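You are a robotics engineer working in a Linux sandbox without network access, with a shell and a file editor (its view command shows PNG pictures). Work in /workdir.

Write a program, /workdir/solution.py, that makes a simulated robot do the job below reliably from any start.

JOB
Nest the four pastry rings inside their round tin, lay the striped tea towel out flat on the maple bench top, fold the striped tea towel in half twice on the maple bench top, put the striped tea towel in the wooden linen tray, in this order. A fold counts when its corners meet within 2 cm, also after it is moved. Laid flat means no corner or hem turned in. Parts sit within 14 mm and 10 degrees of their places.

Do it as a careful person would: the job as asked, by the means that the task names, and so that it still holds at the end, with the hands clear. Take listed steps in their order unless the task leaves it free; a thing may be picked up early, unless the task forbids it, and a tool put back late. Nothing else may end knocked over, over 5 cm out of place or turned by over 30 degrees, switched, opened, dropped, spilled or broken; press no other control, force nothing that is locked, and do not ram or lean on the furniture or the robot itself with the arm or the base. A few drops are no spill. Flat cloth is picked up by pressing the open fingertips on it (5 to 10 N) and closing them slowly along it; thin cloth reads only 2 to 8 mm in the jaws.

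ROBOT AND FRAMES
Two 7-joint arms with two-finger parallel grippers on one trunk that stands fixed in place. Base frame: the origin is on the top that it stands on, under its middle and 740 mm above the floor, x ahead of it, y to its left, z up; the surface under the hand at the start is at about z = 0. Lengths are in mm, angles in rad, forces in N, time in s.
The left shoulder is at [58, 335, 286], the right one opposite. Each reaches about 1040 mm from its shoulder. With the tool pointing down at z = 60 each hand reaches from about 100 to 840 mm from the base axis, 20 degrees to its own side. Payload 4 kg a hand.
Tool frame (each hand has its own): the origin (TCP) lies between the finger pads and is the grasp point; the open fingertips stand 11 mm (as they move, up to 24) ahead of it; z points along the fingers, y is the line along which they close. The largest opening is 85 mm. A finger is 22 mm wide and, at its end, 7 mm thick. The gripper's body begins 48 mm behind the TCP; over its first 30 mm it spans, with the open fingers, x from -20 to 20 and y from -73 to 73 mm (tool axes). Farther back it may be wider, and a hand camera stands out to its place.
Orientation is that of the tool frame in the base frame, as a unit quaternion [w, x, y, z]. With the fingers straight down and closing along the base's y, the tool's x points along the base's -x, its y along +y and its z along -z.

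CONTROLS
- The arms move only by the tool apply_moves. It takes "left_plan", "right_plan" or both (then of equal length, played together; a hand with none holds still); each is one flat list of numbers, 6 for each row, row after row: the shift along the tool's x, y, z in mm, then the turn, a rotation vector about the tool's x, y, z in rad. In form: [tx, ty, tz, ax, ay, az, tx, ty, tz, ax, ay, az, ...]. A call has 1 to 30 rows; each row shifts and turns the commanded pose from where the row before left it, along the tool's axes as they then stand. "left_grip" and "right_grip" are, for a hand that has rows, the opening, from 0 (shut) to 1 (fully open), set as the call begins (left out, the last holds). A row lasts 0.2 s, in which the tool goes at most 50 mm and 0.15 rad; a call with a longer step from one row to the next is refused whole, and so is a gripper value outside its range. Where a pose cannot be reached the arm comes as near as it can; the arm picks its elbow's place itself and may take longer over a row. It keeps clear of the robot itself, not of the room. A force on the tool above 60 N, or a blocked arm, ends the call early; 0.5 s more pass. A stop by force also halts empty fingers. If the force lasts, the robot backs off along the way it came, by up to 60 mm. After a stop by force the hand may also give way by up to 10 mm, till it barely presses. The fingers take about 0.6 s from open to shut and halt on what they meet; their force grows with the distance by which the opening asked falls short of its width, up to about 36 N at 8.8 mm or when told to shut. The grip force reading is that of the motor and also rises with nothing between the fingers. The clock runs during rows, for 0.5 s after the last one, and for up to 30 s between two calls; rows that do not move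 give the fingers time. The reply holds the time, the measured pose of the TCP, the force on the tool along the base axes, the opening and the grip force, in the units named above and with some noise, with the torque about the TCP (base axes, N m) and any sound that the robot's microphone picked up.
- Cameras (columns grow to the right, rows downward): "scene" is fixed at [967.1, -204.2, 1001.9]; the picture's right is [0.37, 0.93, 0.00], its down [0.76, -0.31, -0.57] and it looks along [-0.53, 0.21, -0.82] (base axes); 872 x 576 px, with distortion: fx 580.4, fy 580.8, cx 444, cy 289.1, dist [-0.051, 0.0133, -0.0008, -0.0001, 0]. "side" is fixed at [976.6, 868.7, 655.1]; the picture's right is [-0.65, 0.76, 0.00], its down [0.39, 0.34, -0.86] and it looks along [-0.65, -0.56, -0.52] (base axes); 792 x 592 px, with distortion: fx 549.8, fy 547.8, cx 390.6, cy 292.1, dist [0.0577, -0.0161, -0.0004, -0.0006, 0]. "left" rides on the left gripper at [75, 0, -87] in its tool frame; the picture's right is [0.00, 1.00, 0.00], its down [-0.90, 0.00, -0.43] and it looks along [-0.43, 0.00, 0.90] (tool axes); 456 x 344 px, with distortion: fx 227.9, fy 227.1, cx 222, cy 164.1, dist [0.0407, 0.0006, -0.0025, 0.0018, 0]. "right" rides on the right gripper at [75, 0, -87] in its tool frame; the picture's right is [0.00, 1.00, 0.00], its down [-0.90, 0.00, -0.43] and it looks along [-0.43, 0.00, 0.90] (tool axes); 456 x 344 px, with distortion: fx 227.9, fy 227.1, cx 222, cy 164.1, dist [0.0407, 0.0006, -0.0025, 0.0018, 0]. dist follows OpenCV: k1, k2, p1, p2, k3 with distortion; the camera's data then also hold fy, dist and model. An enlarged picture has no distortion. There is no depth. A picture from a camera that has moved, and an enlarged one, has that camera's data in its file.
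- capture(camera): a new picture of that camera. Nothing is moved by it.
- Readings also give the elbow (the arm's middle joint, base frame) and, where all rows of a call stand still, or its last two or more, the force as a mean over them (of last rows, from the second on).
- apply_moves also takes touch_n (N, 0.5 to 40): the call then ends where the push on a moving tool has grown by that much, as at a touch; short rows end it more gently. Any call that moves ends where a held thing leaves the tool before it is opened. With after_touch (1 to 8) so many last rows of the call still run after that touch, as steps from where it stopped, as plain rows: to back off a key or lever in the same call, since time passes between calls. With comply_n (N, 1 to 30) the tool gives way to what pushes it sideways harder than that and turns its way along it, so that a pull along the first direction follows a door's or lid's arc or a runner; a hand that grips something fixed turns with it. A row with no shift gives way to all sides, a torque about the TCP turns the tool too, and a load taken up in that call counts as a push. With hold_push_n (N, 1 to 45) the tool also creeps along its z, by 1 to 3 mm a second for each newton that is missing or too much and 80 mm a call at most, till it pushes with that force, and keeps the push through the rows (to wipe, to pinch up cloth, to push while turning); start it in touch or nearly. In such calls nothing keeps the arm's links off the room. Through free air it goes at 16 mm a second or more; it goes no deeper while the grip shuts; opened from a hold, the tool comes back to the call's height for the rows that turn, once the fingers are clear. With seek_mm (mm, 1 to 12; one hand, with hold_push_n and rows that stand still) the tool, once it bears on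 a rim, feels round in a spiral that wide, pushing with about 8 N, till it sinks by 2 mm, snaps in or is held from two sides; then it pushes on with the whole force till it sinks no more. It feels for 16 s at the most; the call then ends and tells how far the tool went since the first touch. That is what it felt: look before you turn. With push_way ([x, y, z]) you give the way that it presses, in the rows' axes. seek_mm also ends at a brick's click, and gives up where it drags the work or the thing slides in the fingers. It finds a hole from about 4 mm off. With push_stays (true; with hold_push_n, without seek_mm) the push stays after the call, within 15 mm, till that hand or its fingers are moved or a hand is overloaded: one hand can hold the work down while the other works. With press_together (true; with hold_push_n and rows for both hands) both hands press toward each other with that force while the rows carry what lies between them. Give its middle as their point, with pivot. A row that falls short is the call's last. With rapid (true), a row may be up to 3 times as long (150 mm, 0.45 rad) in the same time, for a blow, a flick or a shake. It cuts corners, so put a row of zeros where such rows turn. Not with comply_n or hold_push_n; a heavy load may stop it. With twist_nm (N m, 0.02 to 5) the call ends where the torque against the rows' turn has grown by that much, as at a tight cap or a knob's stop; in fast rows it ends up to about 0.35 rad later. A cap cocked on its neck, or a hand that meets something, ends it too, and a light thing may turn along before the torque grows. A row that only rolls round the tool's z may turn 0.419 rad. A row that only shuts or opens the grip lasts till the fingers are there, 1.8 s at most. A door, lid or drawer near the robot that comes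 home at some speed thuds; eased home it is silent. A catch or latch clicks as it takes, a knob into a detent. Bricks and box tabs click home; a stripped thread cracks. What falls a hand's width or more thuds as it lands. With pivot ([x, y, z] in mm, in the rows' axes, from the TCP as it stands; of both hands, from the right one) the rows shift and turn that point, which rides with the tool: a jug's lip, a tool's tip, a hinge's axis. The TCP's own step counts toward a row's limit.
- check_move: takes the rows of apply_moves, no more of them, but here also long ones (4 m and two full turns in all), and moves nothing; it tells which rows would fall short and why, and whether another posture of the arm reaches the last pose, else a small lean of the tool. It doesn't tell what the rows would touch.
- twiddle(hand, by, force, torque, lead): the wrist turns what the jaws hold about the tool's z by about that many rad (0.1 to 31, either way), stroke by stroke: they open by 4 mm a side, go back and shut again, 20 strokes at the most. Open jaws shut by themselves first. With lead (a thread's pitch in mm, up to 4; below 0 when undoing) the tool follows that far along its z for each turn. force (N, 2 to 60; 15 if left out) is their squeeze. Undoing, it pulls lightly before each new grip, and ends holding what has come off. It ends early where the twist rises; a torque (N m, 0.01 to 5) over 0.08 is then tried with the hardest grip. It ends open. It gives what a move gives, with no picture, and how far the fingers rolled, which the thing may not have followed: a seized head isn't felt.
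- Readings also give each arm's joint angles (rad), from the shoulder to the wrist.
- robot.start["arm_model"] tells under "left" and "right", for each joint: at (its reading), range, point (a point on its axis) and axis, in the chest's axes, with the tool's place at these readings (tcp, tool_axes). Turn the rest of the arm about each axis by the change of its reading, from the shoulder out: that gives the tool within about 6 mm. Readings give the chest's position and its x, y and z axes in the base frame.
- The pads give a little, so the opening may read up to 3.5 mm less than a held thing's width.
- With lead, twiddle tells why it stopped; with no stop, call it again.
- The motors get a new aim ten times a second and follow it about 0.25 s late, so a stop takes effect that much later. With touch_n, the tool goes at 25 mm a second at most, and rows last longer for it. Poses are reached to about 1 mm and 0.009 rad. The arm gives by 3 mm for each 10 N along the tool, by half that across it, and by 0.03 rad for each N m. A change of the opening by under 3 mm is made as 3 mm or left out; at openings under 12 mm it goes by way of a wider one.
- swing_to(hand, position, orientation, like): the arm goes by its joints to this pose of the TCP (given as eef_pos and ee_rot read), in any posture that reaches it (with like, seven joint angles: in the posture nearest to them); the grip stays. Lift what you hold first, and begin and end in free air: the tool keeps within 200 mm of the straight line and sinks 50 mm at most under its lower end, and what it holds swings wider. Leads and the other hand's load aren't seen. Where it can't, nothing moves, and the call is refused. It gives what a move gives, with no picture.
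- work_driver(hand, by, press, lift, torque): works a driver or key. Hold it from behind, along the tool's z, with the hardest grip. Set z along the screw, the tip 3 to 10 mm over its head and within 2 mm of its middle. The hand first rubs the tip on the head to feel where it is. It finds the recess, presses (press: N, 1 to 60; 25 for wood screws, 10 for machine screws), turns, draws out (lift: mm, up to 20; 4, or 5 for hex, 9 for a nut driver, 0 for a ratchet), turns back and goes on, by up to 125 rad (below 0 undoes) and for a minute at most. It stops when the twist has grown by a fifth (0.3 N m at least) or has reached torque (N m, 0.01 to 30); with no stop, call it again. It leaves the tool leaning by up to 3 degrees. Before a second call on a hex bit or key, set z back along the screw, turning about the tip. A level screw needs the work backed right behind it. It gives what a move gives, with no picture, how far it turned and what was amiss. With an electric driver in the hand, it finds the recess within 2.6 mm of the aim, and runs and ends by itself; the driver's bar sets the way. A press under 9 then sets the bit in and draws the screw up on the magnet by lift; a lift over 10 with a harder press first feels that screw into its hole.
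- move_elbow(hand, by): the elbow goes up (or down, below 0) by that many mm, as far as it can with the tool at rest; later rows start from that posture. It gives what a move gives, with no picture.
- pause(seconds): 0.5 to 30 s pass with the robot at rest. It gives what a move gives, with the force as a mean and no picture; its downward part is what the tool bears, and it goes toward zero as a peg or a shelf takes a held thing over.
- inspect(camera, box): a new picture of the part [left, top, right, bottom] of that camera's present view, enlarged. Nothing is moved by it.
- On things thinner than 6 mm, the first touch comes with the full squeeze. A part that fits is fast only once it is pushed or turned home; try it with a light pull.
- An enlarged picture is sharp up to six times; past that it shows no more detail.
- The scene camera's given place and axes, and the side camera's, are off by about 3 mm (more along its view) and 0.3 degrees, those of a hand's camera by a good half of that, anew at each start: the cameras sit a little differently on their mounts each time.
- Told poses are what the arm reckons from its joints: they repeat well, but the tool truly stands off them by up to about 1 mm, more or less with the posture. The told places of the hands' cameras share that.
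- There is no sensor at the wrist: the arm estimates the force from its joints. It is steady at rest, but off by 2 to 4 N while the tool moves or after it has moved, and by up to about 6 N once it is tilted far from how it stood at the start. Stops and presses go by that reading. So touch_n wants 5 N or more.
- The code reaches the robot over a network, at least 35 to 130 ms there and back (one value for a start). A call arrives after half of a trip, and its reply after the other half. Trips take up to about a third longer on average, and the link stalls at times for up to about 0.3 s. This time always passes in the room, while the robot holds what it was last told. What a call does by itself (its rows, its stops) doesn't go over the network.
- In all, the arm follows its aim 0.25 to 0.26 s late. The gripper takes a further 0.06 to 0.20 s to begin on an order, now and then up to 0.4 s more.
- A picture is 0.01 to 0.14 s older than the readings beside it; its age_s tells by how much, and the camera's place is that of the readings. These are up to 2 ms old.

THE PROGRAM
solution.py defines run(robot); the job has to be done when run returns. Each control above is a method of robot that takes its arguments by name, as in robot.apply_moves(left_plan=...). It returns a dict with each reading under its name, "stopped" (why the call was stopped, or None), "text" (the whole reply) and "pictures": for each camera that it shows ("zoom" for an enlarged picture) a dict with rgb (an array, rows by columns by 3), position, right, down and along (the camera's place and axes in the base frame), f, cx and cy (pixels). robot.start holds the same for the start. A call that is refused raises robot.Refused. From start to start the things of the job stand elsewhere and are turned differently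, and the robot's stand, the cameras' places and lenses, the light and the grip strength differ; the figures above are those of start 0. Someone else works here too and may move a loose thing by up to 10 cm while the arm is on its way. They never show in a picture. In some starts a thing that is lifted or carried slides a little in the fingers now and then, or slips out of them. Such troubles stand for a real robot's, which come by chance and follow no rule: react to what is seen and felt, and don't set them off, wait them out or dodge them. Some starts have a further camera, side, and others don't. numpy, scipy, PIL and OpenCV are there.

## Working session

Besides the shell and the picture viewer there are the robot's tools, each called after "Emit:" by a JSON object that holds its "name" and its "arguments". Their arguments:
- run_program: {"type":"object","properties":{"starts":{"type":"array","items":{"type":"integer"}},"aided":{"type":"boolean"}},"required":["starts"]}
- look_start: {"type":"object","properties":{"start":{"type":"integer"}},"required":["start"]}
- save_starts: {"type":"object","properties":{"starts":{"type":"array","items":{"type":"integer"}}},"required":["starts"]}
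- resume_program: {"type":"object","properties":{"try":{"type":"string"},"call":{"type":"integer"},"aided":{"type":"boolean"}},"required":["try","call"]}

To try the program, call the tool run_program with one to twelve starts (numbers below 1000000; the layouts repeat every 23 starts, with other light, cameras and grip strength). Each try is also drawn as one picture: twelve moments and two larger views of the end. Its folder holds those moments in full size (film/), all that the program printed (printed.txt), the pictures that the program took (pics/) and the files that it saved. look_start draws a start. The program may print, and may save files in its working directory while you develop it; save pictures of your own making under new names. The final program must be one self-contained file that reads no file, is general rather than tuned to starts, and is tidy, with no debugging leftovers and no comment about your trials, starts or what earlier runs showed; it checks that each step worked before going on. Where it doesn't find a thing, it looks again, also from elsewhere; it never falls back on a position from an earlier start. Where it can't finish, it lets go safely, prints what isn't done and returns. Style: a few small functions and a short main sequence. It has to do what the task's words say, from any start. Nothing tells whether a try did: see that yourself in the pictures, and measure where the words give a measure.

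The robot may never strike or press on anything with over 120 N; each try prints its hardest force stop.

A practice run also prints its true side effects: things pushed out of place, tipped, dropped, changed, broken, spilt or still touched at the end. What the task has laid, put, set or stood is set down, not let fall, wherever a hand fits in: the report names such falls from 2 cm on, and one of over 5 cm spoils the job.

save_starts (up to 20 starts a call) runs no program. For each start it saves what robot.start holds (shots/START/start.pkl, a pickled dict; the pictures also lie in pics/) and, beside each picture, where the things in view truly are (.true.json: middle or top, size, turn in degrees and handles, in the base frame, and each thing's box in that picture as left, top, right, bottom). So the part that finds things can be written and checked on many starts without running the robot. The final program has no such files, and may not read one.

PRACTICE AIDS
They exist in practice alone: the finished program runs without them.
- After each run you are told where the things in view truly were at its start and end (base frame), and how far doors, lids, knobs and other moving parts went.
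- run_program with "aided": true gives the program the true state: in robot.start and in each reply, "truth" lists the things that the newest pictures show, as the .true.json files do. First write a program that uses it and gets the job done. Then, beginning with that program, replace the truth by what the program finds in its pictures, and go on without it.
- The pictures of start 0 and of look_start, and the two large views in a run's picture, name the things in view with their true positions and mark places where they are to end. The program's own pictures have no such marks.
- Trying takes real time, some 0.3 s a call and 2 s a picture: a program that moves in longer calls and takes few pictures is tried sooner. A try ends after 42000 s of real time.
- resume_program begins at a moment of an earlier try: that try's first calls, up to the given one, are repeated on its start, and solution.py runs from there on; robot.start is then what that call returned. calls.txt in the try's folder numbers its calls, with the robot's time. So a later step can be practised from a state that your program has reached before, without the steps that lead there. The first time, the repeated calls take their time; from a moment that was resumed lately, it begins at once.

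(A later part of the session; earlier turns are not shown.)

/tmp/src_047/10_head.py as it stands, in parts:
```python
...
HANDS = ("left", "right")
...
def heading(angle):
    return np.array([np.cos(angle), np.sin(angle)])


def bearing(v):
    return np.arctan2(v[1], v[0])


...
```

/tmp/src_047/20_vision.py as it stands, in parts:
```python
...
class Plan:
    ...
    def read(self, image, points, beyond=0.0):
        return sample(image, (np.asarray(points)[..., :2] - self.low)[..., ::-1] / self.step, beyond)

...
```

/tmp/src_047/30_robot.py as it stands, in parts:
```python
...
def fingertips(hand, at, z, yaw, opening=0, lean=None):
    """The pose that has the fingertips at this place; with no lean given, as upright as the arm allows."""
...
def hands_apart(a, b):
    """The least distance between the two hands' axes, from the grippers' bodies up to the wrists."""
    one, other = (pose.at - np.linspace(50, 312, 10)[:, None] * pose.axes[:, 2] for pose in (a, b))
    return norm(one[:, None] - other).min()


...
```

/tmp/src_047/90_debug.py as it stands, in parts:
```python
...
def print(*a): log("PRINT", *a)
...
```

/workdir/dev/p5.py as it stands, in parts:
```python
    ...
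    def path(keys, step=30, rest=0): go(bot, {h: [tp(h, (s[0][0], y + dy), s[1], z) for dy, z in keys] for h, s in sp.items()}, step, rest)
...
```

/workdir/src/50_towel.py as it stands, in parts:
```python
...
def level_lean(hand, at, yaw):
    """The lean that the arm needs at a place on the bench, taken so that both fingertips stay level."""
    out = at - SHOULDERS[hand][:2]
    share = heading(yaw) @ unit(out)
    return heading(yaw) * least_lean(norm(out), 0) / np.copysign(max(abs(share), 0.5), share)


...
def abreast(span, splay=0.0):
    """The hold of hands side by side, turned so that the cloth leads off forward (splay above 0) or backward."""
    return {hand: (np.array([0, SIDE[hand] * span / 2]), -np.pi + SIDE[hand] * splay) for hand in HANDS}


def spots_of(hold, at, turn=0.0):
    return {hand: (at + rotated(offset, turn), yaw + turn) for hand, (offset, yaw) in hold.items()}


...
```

```bash
cd /workdir; cat src/45_tray.py src/80_main.py src/90_debug.py dev/xlib.py dev/hooks.py dev/q6.py dev/u3.py dev/w.py dev/lastn.sh
```

```text
# ---------------------------------------------------------------- the tray

TRAY_WALL = 8
EASY_Y = 105  # where across the bench both hands work best together
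ROOM = TOWEL_LONG / 2 + np.array([38, 22, 50])  # wanted from the flat towel's middle to the tray, board and tin


def look_down(bot, hand, at, distance, size, others=()):
    """A picture of a stretch of the bench from above, with the other hands named taken out of the way."""
    tips = tips_of(view_pose(at_height(at, 0), distance, -np.pi))
    bot.rise([hand, *others], TRAVEL_HEIGHT)
    bot.unwind([hand, *others])
    ways = {other: [parked(other)] for other in others}
    bot.follow({**ways, hand: [fingertips(hand, tips, tips[2], -np.pi)]}, grips={hand: MAX_OPENING}, rest=1)
    return bot.look(hand, at_height(rect_outline(Rect(np.asarray(at, float)[:2], 0, size)), 10))


def measure_wooden(bot, hand, finder, places):
    """The tray or the board, by a hand's camera."""
    for place in places:
        found = finder([look_down(bot, hand, place, 520, (460, 560))])
        if found:
            return found
    raise Trouble("the tray or the board is nowhere to be seen")


def measure_tray(bot):
    tray = measure_wooden(bot, "right", find_tray, [(380, -290), (380, -150), (420, -420)])
    return tray._replace(angle=(tray.angle + np.pi / 2) % np.pi - np.pi / 2)


def slide_tray(bot, tray, shift):
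    """Take the tray by the middle of its left wall and slide it over the bench."""
    wall = tray.at + rect_axes(tray)[1] * (TRAY_SIZE[1] - TRAY_WALL) / 2
    nearest = norm(np.linspace(wall, wall + shift, 8) - SHOULDERS["right"][:2]).min()
    lean = 1.1 * least_lean(nearest, TRAY_HEIGHT) * rect_axes(tray)[0]
    bot.move("right", fingertips("right", wall, 90, tray.angle - np.pi, 30),
             fingertips("right", wall, TRAY_HEIGHT + 8, tray.angle - np.pi, 30, lean), grip=30)
    if bot.feel("right", -22 * UP, 5):
        raise Trouble("the fingers met the tray's rim")
    bot.grip({"right": 0})
    held = TRAY_WALL - 4 < bot.opening("right") < TRAY_WALL + 3
    if held:
        bot.shift({"right": at_height(shift, 0)}, 15)
    bot.grip({"right": 24})
    bot.rise(["right"], TRAVEL_HEIGHT)
    if not held:
        raise Trouble("the fingers did not get hold of the tray")


def side_toward_towel(rect, sign):
    outline = rect_outline(rect)
    return sign * np.max(sign * outline[outline[:, 0] > BENCH_FRONT - TOWEL_SHORT - 30, 1])


class Bench:
    """The free stretch of the bench beside the tray, and how far the tray was slid to widen it."""

    def __init__(self, bot):
        self.bot, self.slid, self.middle, self.has_room = bot, np.zeros(2), EASY_Y, False

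    @property
    def folding_y(self):
        return np.clip(EASY_Y, self.middle - 95, self.middle + 95)

    def move_tray(self, tray, shift):
        slide_tray(self.bot, tray, shift)
        moved = measure_tray(self.bot)
        self.slid = self.slid + (shift if norm(moved.at - tray.at - shift) > 25 else moved.at - tray.at)
        return moved

    def make_room(self):
        tin = survey_rings(self.bot, "red").tin
        board = measure_wooden(self.bot, "left", find_board, [(420, 440), (420, 300), (420, 560)])
        tray = measure_tray(self.bot)
        high = min(side_toward_towel(board, -1) - ROOM[1], tin[1] - TIN_DIAMETER / 2 - ROOM[2])
        lack = side_toward_towel(tray, 1) + ROOM[0] - high
        if lack > 8:
            tray = self.move_tray(tray, np.array([max(135 - rect_corners(tray)[:, 0].min(), 0), -lack]))
        self.middle, self.has_room = (side_toward_towel(tray, 1) + ROOM[0] + high) / 2, True

    def bring_tray(self):
        """Slide the tray beside the folded towel, where both hands can work in it."""
        tray, place, self.has_room = measure_tray(self.bot), np.array([395, self.folding_y - 310]), False
        for _ in range(3):
            if norm(place - tray.at) < 25:
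                return tray
            try:
                tray = self.move_tray(tray, place - tray.at)
            except Trouble:
                tray = measure_tray(self.bot)
        raise Trouble("the tray would not come within reach of both hands")

    def restore(self):
        for _ in range(3):
            if norm(self.slid) < 10:
                return
            with suppress(Trouble):
                self.move_tray(measure_tray(self.bot), -self.slid)
        raise Trouble("the tray is not back in its place")


# ---------------------------------------------------------------- the job

def attempt(steps):
    """Take named steps in order; at the first that fails, print it and those after it as not done."""
    for number, step in enumerate(steps.values()):
        try:
            step()
        except Trouble as trouble:
            print(f"Not done, because {trouble}:", "; ".join(list(steps)[number:]))
            return


def run(robot):
    bot = Bot(robot)
    bench = Bench(bot)
    attempt({"get ready": bot.calibrate,
             "nest the rings in their tin": lambda: nest_rings(bot),
             "lay the towel flat, fold it twice and put it in the tray": lambda: put_towel_away(bot, bench)})
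    attempt({"slide the tray back to its place": bench.restore})
    attempt({"take the hands clear": lambda: bot.park(HANDS)})


# ================= development only
import builtins, functools, pickle, time, traceback
_log = open('log.txt', 'w'); _S = {'n': 0, 'pics': []}
def _fmt(v):
    if isinstance(v, Round): return f"R({np.round(v.at,1).tolist()} t{np.degrees(tilt(v.axis)):.0f})"
    if isinstance(v, Pose): return f"P({np.round(v.at).tolist()})"
    if isinstance(v, Rect): return f"Rect({np.round(v.at).tolist()} {np.degrees(v.angle):.1f} {np.round(v.size).tolist()})"
    if isinstance(v, np.ndarray): return str(np.round(v, 1).tolist()) if v.size < 17 else f'arr{v.shape}'
    if isinstance(v, dict): return 'pic' if 'rgb' in v else '{' + ','.join(f'{k}:{_fmt(x)}' for k, x in v.items()) + '}'
    if isinstance(v, (list, tuple)): return '[' + ','.join(map(_fmt, v[:8])) + ']'
    if isinstance(v, (float, np.floating)): return f'{v:.2f}'
    if isinstance(v, (Bot, Plan)): return ''
    return str(v)
def log(*a): builtins.print(f"[{_S['n']}|{_S.get('t',0):.0f}]", *map(_fmt, a), file=_log, flush=True)
def print(*a): log("PRINT", *a)
def _truth(name):
    for o in _S.get('truth', []):
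        if name in o['name'] and 'centre' in o:
            if 'own_corners' in o: return {k: v for k, v in o.items() if k not in ('box', 'name', 'corners', 'centre')}
            return o['centre'], o['tilt']
class _Spy:
    def __init__(s, r):
        s.r = r; s.start = r.start; s.Refused = r.Refused
        if len(s.start.get('pictures') or {}) < 3:
            reps = {c: r.capture(camera=c) for c in ('left', 'right', 'scene')}
            s.start = dict(r.start if 'left_eef_pos' in r.start else r.pause(seconds=0.5), pictures={c: p['pictures'][c] for c, p in reps.items()}, truth=reps['scene'].get('truth'))
    def __getattr__(s, name):
        def call(**kw):
            rep = getattr(s.r, name)(**kw); _S['n'] += 1
            if 't' in rep: _S['t'] = rep['t']
            if rep.get('truth'): _S['truth'] = rep['truth']
            extra = [l for l in rep['text'].split('\n') if not l.startswith(('left_', 'right_', 'chest', 't:', 'stops so far', 'left joints', 'right joints'))]
            if name == 'apply_moves':
                log('   mv', *[f"{h[0]}{np.round(rep[h+'_eef_pos']).astype(int).tolist()} F{np.round(rep[h+'_ft_force']).astype(int).tolist()} w{rep[h+'_grip_width']}/{rep[h+'_grasp_force']} j{np.round(rep[h+'_joint angles'][:3],1).tolist()}".replace(', ', ',') for h in HANDS if h + '_plan' in kw], len(kw.get('left_plan', kw.get('right_plan'))) // 6, *extra)
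            elif name not in ('capture', 'inspect'): log('   ', name, *extra)
            return rep
        return call
def _trace(name, truth=None):
    f = globals().get(name)
    if f is None: return
    @functools.wraps(f)
    def g(*a, **k):
        if truth is None: log('>', name, *a)
        try: r = f(*a, **k)
        except Trouble as e: log('! ', name, str(e)); raise
        if truth is not None or r is not None: log('<', name, r, *([] if not truth else ['TRUE', _truth(truth(a))]))
        return r
    globals()[name] = g
_look = Bot.look
def _look2(s, camera, around=None):
    p = _look(s, camera, around)
    pickle.dump(dict(p, clear=p['clear'].astype(np.uint8), camera=camera, truth=_S.get('truth')), open(f"p{_S['n']:03d}.pkl", 'wb')); return p
Bot.look = _look2
for _n in ('survey_rings', 'level_tin', 'stand_up', 'nest_ring', 'let_go_of_ring', 'set_down'): _trace(_n)
_trace('fit_tin', lambda a: 'round tin'); _trace('fit_ring', lambda a: a[1] + ' pastry'); _trace('ring_in_tin', lambda a: a[2] + ' pastry'); _trace('mount_error', 0); _trace('slid_down', 0); _trace('fit_level_tin', lambda a: 'round tin'); _trace('lower_into_tin')
_run = run
def run(robot):
    t0 = time.time()
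    try: _run(_Spy(robot))
    except Exception: log(traceback.format_exc()); builtins.print(traceback.format_exc().strip().split('\n')[-1][:120])
    log('real', time.time() - t0)

# ---- experiment helpers
_T = []
def tt():
    t = _truth('tea towel') or {'own_corners': np.zeros((4, 3)), 'lies_open': 0, 'top_z': 0}; return np.array(t['own_corners']), t
def _c(a): return str(np.round(a).astype(int).tolist()).replace(' ', '')
def state(bot, tag=''):
    bot.robot.capture(camera='scene'); c, t = tt()
    log('STATE', tag, f"open {t['lies_open']} top {t['top_z']:.0f} pairs {norm(c[0] - c[1]):.0f},{norm(c[2] - c[3]):.0f} all {max(norm(a - b) for a in c for b in c):.0f}", _c(c)); return c
def snap(bot, cam, centre, w, h, label='', px=300):
    now = bot.camera_now(cam); d = (np.array(centre) - now['position']) @ now['along']
    p = project(now, np.array([centre], float))[0]; size = np.array(bot.robot.start['pictures'][cam]['rgb'].shape[1::-1]); half = np.array([w, h]) / 2 * now['f'] / d
    p = np.clip(p, half, size - half); box = [int(v) for v in (*np.maximum(p - half, 0), *np.minimum(p + half, size))]
    pic = bot.robot.inspect(camera=cam, box=box)['pictures']['zoom']; im = np.ascontiguousarray(pic['rgb'][..., ::-1])
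    if pic['down'][2] > 0.3: im = np.ascontiguousarray(im[::-1, ::-1])
    im = cv2.resize(im, (px, int(px * h / w)), interpolation=cv2.INTER_AREA)
    cv2.putText(im, label, (3, 14), 0, 0.45, (0, 0, 255), 1); _T.append(im)
def sheet_out(name, cols):
    if not _T: return
    H = max(i.shape[0] for i in _T); W = max(i.shape[1] for i in _T); rows = -(-len(_T) // cols); out = np.zeros((rows * H, cols * W, 3), np.uint8)
    for k, i in enumerate(_T): out[k // cols * H:k // cols * H + i.shape[0], k % cols * W:k % cols * W + i.shape[1]] = i
    cv2.imwrite(name + '.png', out); _T.clear()
def swing(bot, hand, pose):
    x, y, z, w = Rotation.from_matrix(pose.axes).as_quat().tolist()
    bot.readings = bot.robot.swing_to(hand=hand, position=pose.at.tolist(), orientation=[w, x, y, z])
def side_view(bot, x, y, z=75):
    s = 0.7071
    for ax in (np.array([[0, -s, -s], [-1, 0, 0], [0, s, -s]]).T, np.array([[0, -s, -s], [1, 0, 0], [0, s, -s]]).T):
        if np.linalg.det(ax) > 0: break
    bot.grip({'right': 85})
    swing(bot, 'right', Pose(np.array([x, y, 220.]), ax))
    p = bot.pose('right'); bot.send({'right': [Pose(p.at + (np.array([x, y, z]) - p.at) * t, p.axes) for t in np.linspace(0, 1, 6)]})

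V = {}
_find_cloth = find_cloth
def find_cloth(picture, z):
    cl = _find_cloth(picture, z)
    try:
        c, t = tt(); s = fit_sheet(cl)
        gap = max(norm(a - b) for a in c for b in c)
        log('SEEN', f"open {t['lies_open']} top {t['top_z']:.0f} area {cloth_area(cl) / TOWEL_LONG / TOWEL_SHORT:.2f} miss {_c(s.missing)} len {_c(side_lengths(s))} pairs {norm(c[0] - c[1]):.0f},{norm(c[2] - c[3]):.0f} all {gap:.0f}", 'T', _c(c), 'S', _c(s.corners))
    except Exception as e: log('SEEN ?', repr(e))
    return cl
_pinch = pinch
def pinch(bot, spots, kind, still=(0, 0)):
    n = _S['n']; r = _pinch(bot, spots, kind, still)
    steps = max(5, int(np.ceil((kind.opening - max(kind.thickest, 9)) / 9.5)))
    log('PINCH', *[f"{h[0]}{bot.opening(h)}/{bot.readings[h + '_grasp_force']:.0f}" for h in spots], 'jam' * ((_S['n'] - n - 5 - steps) // 2))
    if V.get('snap') and kind.force > 10:
        for h in spots: snap(bot, h, tips_of(bot.pose(h)), 110, 90, f'{h[0]} w{bot.opening(h)}', 250)
    return r
_carry = carry
def carry(bot, hold, way, step=48, rest=0, lean=None):
    _carry(bot, hold, way, step, rest, lean)
    if V.get('lay') and V.get('aided'): state(bot, 'hang' if rest else 'laid')
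_lay_doubled = lay_doubled
def lay_doubled(*a, **k):
    V['lay'] = 1
    try: _lay_doubled(*a, **k)
    finally: V['lay'] = 0
def _step(name):
    f = globals()[name]
    def g(*a, **k):
        log('STEP', name + (str(a[2]) if name == 'smooth_corner' else a[1][0].upper() if name == 'trail' else '')); r = f(*a, **k)
        if name == 'stretch': log('span', r)
        if name == 'spread_towel': log('STAGE flat')
        if name == 'nest_rings': log('STAGE room')
        if name == 'lay_in_tray': log('STAGE tray', [o['centre'] for o in _S.get('truth', []) if 'centre' in o and ('towel' in o['name'] or 'tray' in o['name'])])
        return r
    globals()[name] = g
for _n in ('nest_rings', 'spread_towel', 'trail', 'take_long_hem', 'lay_inward', 'lay_outward', 'draw_into_place', 'smooth_corner', 'fold_across', 'fold_along', 'move_folded', 'slide_tray', 'slide_cloth', 'stretch', 'set_cloth_down', 'lay_in_tray'): _step(_n)
_trace('measure_wooden', lambda a: 'linen tray' if a[1] == 'right' else 'drying')

PATIENCE = 800
for _n in ('pitch_tent',): _step(_n)
_take_ridge = take_ridge
def take_ridge(bot, top, length):
    n = _S['n']
    try: return _take_ridge(bot, top, length)
    finally: log('PINCH ridge', bot.opening('left'), bot.opening('right'), 'calls', _S['n'] - n); log('STEP fold_along')
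V['aided'] = 1

def rel(bot, tag, v, pic=None):
    u = across(v); bot.robot.capture(camera='scene'); c, t = tt(); q = c[V['order']]; m = q[1:3, :2].mean(0); o = q[:, :2] - m; p = bot.pose('right'); w = bot.opening('right')
    log('STATE', tag, 'v', _c(o @ v), 'u', _c(o @ u), 'z', _c(q[:, 2]), 'all', f'{max(norm(a - b) for a in c for b in c):.0f}', 'at', _c(m), 'top', t['top_z'], 'w', bot.opening('left'), w, 'z', f'{tips_of(p, w)[2]:.1f}', 'F', _c(bot.readings['right_ft_force']))
    if pic: snap(bot, 'right', tips_of(p, w), 130, 100, tag, 300)
def trial(bot, opening, force, step, at_guess, twice=0):
    sheet = fit_sheet(see_towel(bot, "left", at_guess, 350, (280, 360), 7))
    at, hold = hold_along(sheet.corners[0], sheet.corners[3], (26, 26))
    inward = across(unit(sheet.corners[0] - sheet.corners[3])); rel(bot, f'before {opening} {force} {step}', inward)
    rest = at + (opening - 8) * inward
    def poses(w, z=None): return {h: [fingertips(h, p, z or tips_of(bot.pose(h), bot.opening(h))[2], yaw, w if z else bot.opening(h), level_lean(h, p, yaw) + step / (w + 7) * inward)] for h, (p, yaw) in spots_of(hold, rest - w / 2 * inward).items()}
    bot.follow({h: poses(opening, 80)[h] + poses(opening, 16)[h] for h in HANDS}, grips=dict.fromkeys(HANDS, opening))
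    bot.grip(dict.fromkeys(HANDS, opening), 7, hold_push_n=force); rel(bot, 'pressed', inward)
    ws = list(np.linspace(opening, 14, 1 + int(np.ceil((opening - 14) / 9.5)))[1:])
    for k, w in enumerate(ws):
        bot.send(bot.route(poses(w), 48), dict.fromkeys(HANDS, w), hold_push_n=force)
        if k in (2, len(ws) - 1): rel(bot, f'{w:.0f}', inward, 1)
    bot.shift({h: at_height(inward * 4, 0) for h in HANDS}, grips=dict.fromkeys(HANDS, 0)); bot.grip(dict.fromkeys(HANDS, 0), 2); rel(bot, 'shut', inward, 1)
    bot.shift(dict.fromkeys(HANDS, 16 * UP)); rel(bot, 'up', inward, 1)
    carry(bot, hold, [(rest - 25 * inward, 20, 0), (rest - 35 * inward, 9, 0)], 20); rel(bot, 'dragged', inward)
    release(bot, hold, 24); rel(bot, 'released', inward); snap(bot, 'right', at_height(rest, 10), 260, 200, 'end', 300)
    return sheet.hems.mean(0) - 30 * inward
def _run(robot):
    bot = resumed(robot); V['order'] = [3, 2, 1, 0] if bot.n in (116,) else [1, 0, 3, 2]; at = np.array([290., 115])
    try:
        for a in ((80, 8, 4), (80, 8, 4)): at = trial(bot, *a, at)
    finally: sheet_out('exp', 5)
TRIES = {31452: (117, {'left': [154.0, 131.0, 87.0], 'right': [189.0, 154.0, 106.0], 'scene': [138.0, 110.0, 73.0]}, [[-1.4, -0.1, -1.4], [0.0, 0.0, 0.0]]), 24441: (121, {'left': [200.0, 177.0, 132.0], 'right': [169.0, 145.0, 106.0], 'scene': [171.0, 148.0, 106.0]}, [[-0.6, 2.0, 3.2], [0.4, -0.4, -0.4]]), 25382: (119, {'left': [151.0, 126.0, 93.0], 'right': [150.0, 129.0, 98.0], 'scene': [149.0, 127.0, 95.0]}, [[-0.0, 1.2, -0.2], [1.5, 1.9, 2.4]]), 21228: (118, {'left': [164.0, 143.0, 102.0], 'right': [166.0, 140.0, 99.0], 'scene': [159.0, 134.0, 95.0]}, [[0.2, 0.5, 1.8], [-0.4, 1.6, -0.8]]), 36844: (116, {'left': [176.0, 144.0, 96.0], 'right': [156.0, 127.0, 84.0], 'scene': [130.0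, 102.0, 67.0]}, [[-0.4, -1.9, -2.7], [-2.0, -2.6, 3.2]]), 19348: (122, {'left': [174.0, 142.0, 96.0], 'right': [135.0, 113.0, 78.0], 'scene': [153.0, 132.0, 94.0]}, [[-0.9, -1.0, -3.5], [0.4, 0.4, -3.5]]), 24445: (114, {'left': [158.0, 128.0, 91.0], 'right': [165.0, 141.0, 104.0], 'scene': [165.0, 145.0, 105.0]}, [[0.3, 1.3, 1.2], [0.0, 0.0, 0.0]]), 20595: (123, {'left': [182.0, 161.0, 116.0], 'right': [160.0, 135.0, 93.0], 'scene': [164.0, 131.0, 86.0]}, [[-1.5, -1.5, 0.8], [-0.7, -0.5, -1.4]]), 30496: (115, {'left': [136.0, 118.0, 81.0], 'right': [153.0, 128.0, 90.0], 'scene': [147.0, 122.0, 85.0]}, [[-2.2, -2.0, 0.6], [-0.7, 1.9, 1.1]]), 20423: (113, {'left': [121.0, 106.0, 76.0], 'right': [134.0, 111.0, 77.0], 'scene': [126.0, 109.0, 79.0]}, [[0.0, 0.0, 0.0], [1.5, -0.5, -1.8]]), 16355: (112, {'left': [221.0, 190.0, 148.0], 'right': [228.0, 188.0, 144.0], 'scene': [226.0, 193.0, 154.0]}, [[-0.5, 0.5, -1.4], [0.5, 3.5, 1.6]]), 17868: (120, {'left': [183.0, 156.0, 114.0], 'right': [166.0, 142.0, 101.0], 'scene': [152.0, 135.0, 101.0]}, [[0.5, -0.9, 1.1], [0.9, 1.2, 0.5]])}
def resumed(robot):
    n, w, m = TRIES[min(TRIES, key=lambda k: abs(k - abs(sum(robot.start['pictures']['scene']['position'])) * 10))]
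    bot = Bot(robot); bot.wood = {k: np.float32(v) for k, v in w.items()}; bot.mounts = dict(zip(HANDS, np.array(m))); bot.n = n; V['aided'] = 1; return bot
#!/bin/bash
cd /workdir; date; ds=$(ls -d runs/*/ | tail -${1:-1}); for d in $ds; do echo $d; grep -E "STATE|TRIAL|PRINT|Trouble:|Error|PINCH" $d/log.txt | cut -c1-200; done
python3 -c "
import cv2,numpy as np,sys
ims=[cv2.imread(d+'exp.png') for d in sys.argv[1:]]; ims=[i for i in ims if i is not None]
if ims: w=max(i.shape[1] for i in ims); cv2.imwrite('v/exp.png',np.vstack([np.pad(i,((0,0),(0,w-i.shape[1]),(0,0))) for i in ims]))" $ds
```

```bash
cd /workdir; grep -n -B8 -A3 "too near" runs/049_start118/log.txt | cut -c1-260 | head -40; sed -n '/^def fold_along/,/^# ----/p' /tmp/src_042/50_towel.py; sed -n '/^def take_ridge/,/^def /p;/^def pitch/,/^def /p' /tmp/src_042/50_towel.py; cat dev/sum8.py; ls dev; nproc
```

```text
388-[320|490]    mv l[297,640,328] F[1,1,-1] w85.3/0.1 j[-0.3,0.2,0.7] 20
389-[321|491]    mv r[300,-208,120] F[-1,-1,0] w24.4/0.1 j[1.3,0.4,1.1] 1
390-[322|493]    mv r[401,-290,424] F[-1,-1,-1] w85.3/0.0 j[1.2,0.2,1.4] 8
391-[323|493] < measure_wooden Rect([396.0, -210.0] -14.0 [320, 260]) TRUE [[394.00,-208.00,15.00],0]
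392-[324|499]     swing_to
393-[325|500]    mv l[300,640,331] F[0,1,-1] w85.3/0.0 j[-0.3,0.2,0.7] r[396,-210,305] F[1,-1,0] w85.3/0.1 j[0.0,0.1,-0.4] 6
394-[326|500] SEEN open 0.26 top 24 area 0.25 miss [1,3,2,7] len [235,165,237,158] pairs 13,5 all 17 T [[321,-95,16],[315,-107,17],[313,-94,7],[316,-97,9]] S [[541,-168],[319,-94],[267,-251],[495,-319]]
395-[326|500] STEP slide_cloth
396:[326|500] PRINT Beginning again with the towel: the hands would come too near each other
397-[326|500] STEP set_cloth_down
398-[327|503]    mv l[299,641,330] F[0,0,-1] w85.3/0.0 j[-0.4,0.2,0.7] r[401,-440,330] F[-1,-1,0] w85.3/0.0 j[-0.4,0.1,-0.1] 5
399-[327|503] > survey_rings  red
def fold_along(bot, sheet, y):
    middle = np.array([290, y + 10])
    fold(bot, sheet.hems[[0, 2]], (24, 26), DOUBLED_PINCH, TOWEL_SHORT / 2, middle, -0.17, 1.05)
    sheet = fit_sheet(see_towel(bot, "left", middle, 350, (280, 360), 7))
    if not lies_square(sheet, FOLDED_SIZE, 14):
        raise Trouble("the corners of the second fold do not meet")
    return sheet


# ---------------------------------------------------------------- the towel into the tray
"""corner offsets in the towel's frame (v away from 2nd crease, u away from 1st crease), relative to the mean; order bottom..top"""
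import sys,glob,re,ast,numpy as np
for run in sys.argv[1:]:
  for d in sorted(glob.glob(f'/workdir/runs/{run}_start*'),key=lambda s:int(s.split('start')[1])):
    stage=None;last=None;order=None
    for l in open(d+'/log.txt'):
        m=re.search(r'STEP (\w+)',l)
        if m:
            stage=m.group(1)
            if stage=='fold_across':
                k=[np.argmin(np.linalg.norm(last[0][:,:2]-p,axis=1)) for p in last[1]]; order=[k[3],k[0],k[1],k[2]]
        if ' SEEN ' in l and ' T [[' in l:
            c=np.array(ast.literal_eval(re.search(r' T (\S+)',l).group(1)),float); s=np.array(ast.literal_eval(re.search(r' S (\S+)',l).group(1)),float); last=(c,s)
            if stage=='fold_across':
                q=c[order]; print(d.split('start')[-1],'F1 far v,u,z',*[f'{x:.0f}' for x in (q[0]-q[1])*[1,-1,1]],'| near',*[f'{x:.0f}' for x in (q[3]-q[2])*[-1,-1,1]],order)
            elif stage in('fold_along','move_folded','slide_cloth') and order and np.ptp(c,axis=0).max()<90:
                q=c[order]; k=np.argmin(np.linalg.norm(s-q[:,:2].mean(0),axis=1)); e=[s[k]-s[k-1],s[k]-s[k-3]]; e.sort(key=np.linalg.norm); v,u=[x/np.linalg.norm(x) for x in e]
                o=q[:,:2]-q[1:3,:2].mean(0); f=lambda a:str(np.round(a).astype(int).tolist()).replace(' ','')
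                print('   ',stage[:6],'v',f(o@v),'u',f(o@u),'z',f(q[:,2]-q[:,2].min()),'3D',round(max(np.linalg.norm(a-b) for a in q for b in q)),'2D',round(max(np.linalg.norm((a-b)[:2]) for a in q for b in q)))
args.py
cam.py
crop.py
cz.py
e1.py
e2.py
e3.py
e4.py
f1.py
f2.py
go.sh
hooks.py
k.py
keys.py
last.sh
lastn.sh
lay.py
lib.py
mock.py
mont.py
off.py
p1.py
p2.py
p3.py
p4.py
p5.py
pc.py
ph.py
q1.py
q2.py
q3.py
q4.py
q5.py
q6.py
r1.py
r2.py
r3.py
r4.py
r5.py
r6.py
r7.py
r8.py
s1.py
s2.py
s3.py
s4.py
s5.py
s6.py
s7.py
s8.py
s9.py
sum.py
sum2.py
sum3.py
sum4.py
sum5.py
sum6.py
sum7.py
sum8.py
sum9.py
t1.py
tm.py
trailpics.py
u1.py
u2.py
u3.py
v1.py
w.py
wood.py
wood2.py
x_collect.py
xlib.py
2
```

```bash
cd /workdir; sed -n '/^# -* folding the towel/,/^def fold_along/p' /tmp/src_042/50_towel.py; cat > /tmp/t.py <<'E'
import numpy as np,sys
sys.path.insert(0,'/workdir')
import subprocess
src=''.join(open(f).read() for f in sorted(__import__('glob').glob('/workdir/src/[1-8]*.py')))
exec(src)
c=np.array([[541,-168],[319,-94],[267,-251],[495,-319]],float); middle=c.mean(0); turn=bearing((c[0]+c[3])/2-(c[1]+c[2])/2)-np.pi/2
tray=np.array([396,-210.]); direction=np.radians(-14)-np.pi/2
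lead=np.copysign(35,(tray-middle)@heading(direction))
sp=spots_of(abreast(156),middle+lead*heading(turn),turn); print(sp)
P={h:[fingertips(h,a,80,y,40),fingertips(h,a,14,y,40,level_lean(h,a,y))] for h,(a,y) in sp.items()}
for k in (0,1): print(hands_apart(P['left'][k],P['right'][k]),[ (np.round(P[h][k].axes[:,2],2)) for h in HANDS])
E
python3 /tmp/t.py
```

```text
# ---------------------------------------------------------------- folding the towel

DOUBLED_SIZE, FOLDED_SIZE = (TOWEL_SHORT + 3, TOWEL_LONG / 2), (TOWEL_SHORT / 2 + 2, TOWEL_LONG / 2 + 3)


def hold_along(a, b, insets):
    """The middle between the left hand near a and the right one near b, and their hold on a ridge that joins them."""
    a, b, yaw = a + insets[0] * unit(b - a), b + insets[1] * unit(a - b), bearing(a - b) - np.pi
    return (a + b) / 2, {"left": ((a - b) / 2, yaw), "right": ((b - a) / 2, yaw)}


def lay_doubled(bot, hold, length, ridge, way, turn, floor=0, run_up=35, slant=0):
    """Lower cloth that hangs from a ridge, drawing it along until the ridge is at its place, and let go.

    Fingers that slant back along the cloth bend it less, so that its layers end level with each other."""
    start, low = ridge - way * (length + run_up), floor + 9 + 18 * slant
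    lean = -slant * way if slant else None
    carry(bot, hold, [(start, floor + length + 20, turn)], 35, 4, lean)
    carry(bot, hold, [(start + 10 * way, floor + length, turn), (ridge - 25 * way, max(floor + 22, low + 5), turn),
                      (ridge, low, turn)], 25, 0, lean)
    bot.grip(dict.fromkeys(hold, 24))
    bot.follow({hand: [fingertips(hand, ridge + rotated(offset, turn) + 55 * np.sin(slant) * way, z, yaw + turn, 24, lean)
                       for z, lean in ((low + 55 * np.cos(slant), -0.75 * slant * way if slant else None), (120, None))]
                for hand, (offset, yaw) in hold.items()}, 25)


def fold(bot, ends, insets, kind, length, middle, direction, slant=0):
    """Lift the towel by the line between two hems' middles and lay it down doubled."""
    at, hold = hold_along(*ends, insets)
    if pinch(bot, spots_of(hold, at), kind):
        raise Trouble("the fingers did not get hold of the towel's middle")
    carry(bot, hold, [(at, 0.7 * length, 0)], 30)
    way, turn = heading(direction), (direction - bearing(ends[0] - ends[1])) % np.pi - np.pi / 2
    taken = (kind.opening - SHEET_PINCH.opening) / 2
    lay_doubled(bot, hold, length - taken, middle + way * (length / 2 - 10 - taken), way, turn, slant=slant)


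def fold_across(bot, sheet, y):
    middle = np.array([FLAT_X, y])
    fold(bot, sheet.hems[[3, 1]], (18, 18), SHEET_PINCH, TOWEL_LONG / 2, middle, np.pi / 2)
    sheet = fit_sheet(see_towel(bot, "left", middle, 480, (400, 340), 5))
    if not lies_square(sheet, DOUBLED_SIZE, 12):
        raise Trouble("the corners of the first fold do not meet")
    return sheet


def fold_along(bot, sheet, y):
{'left': (array([ 469.35194463, -264.85005864]), np.float64(-5.018055131095027)), 'right': (array([ 320.58305936, -217.9052104 ]), np.float64(-5.018055131095027))}
135.92803243622598 [array([ 0.05, -0.07, -1.  ]), array([ 0.,  0., -1.])]
156.07107690554585 [array([-0.02, -0.06, -1.  ]), array([ 0.,  0., -1.])]
```

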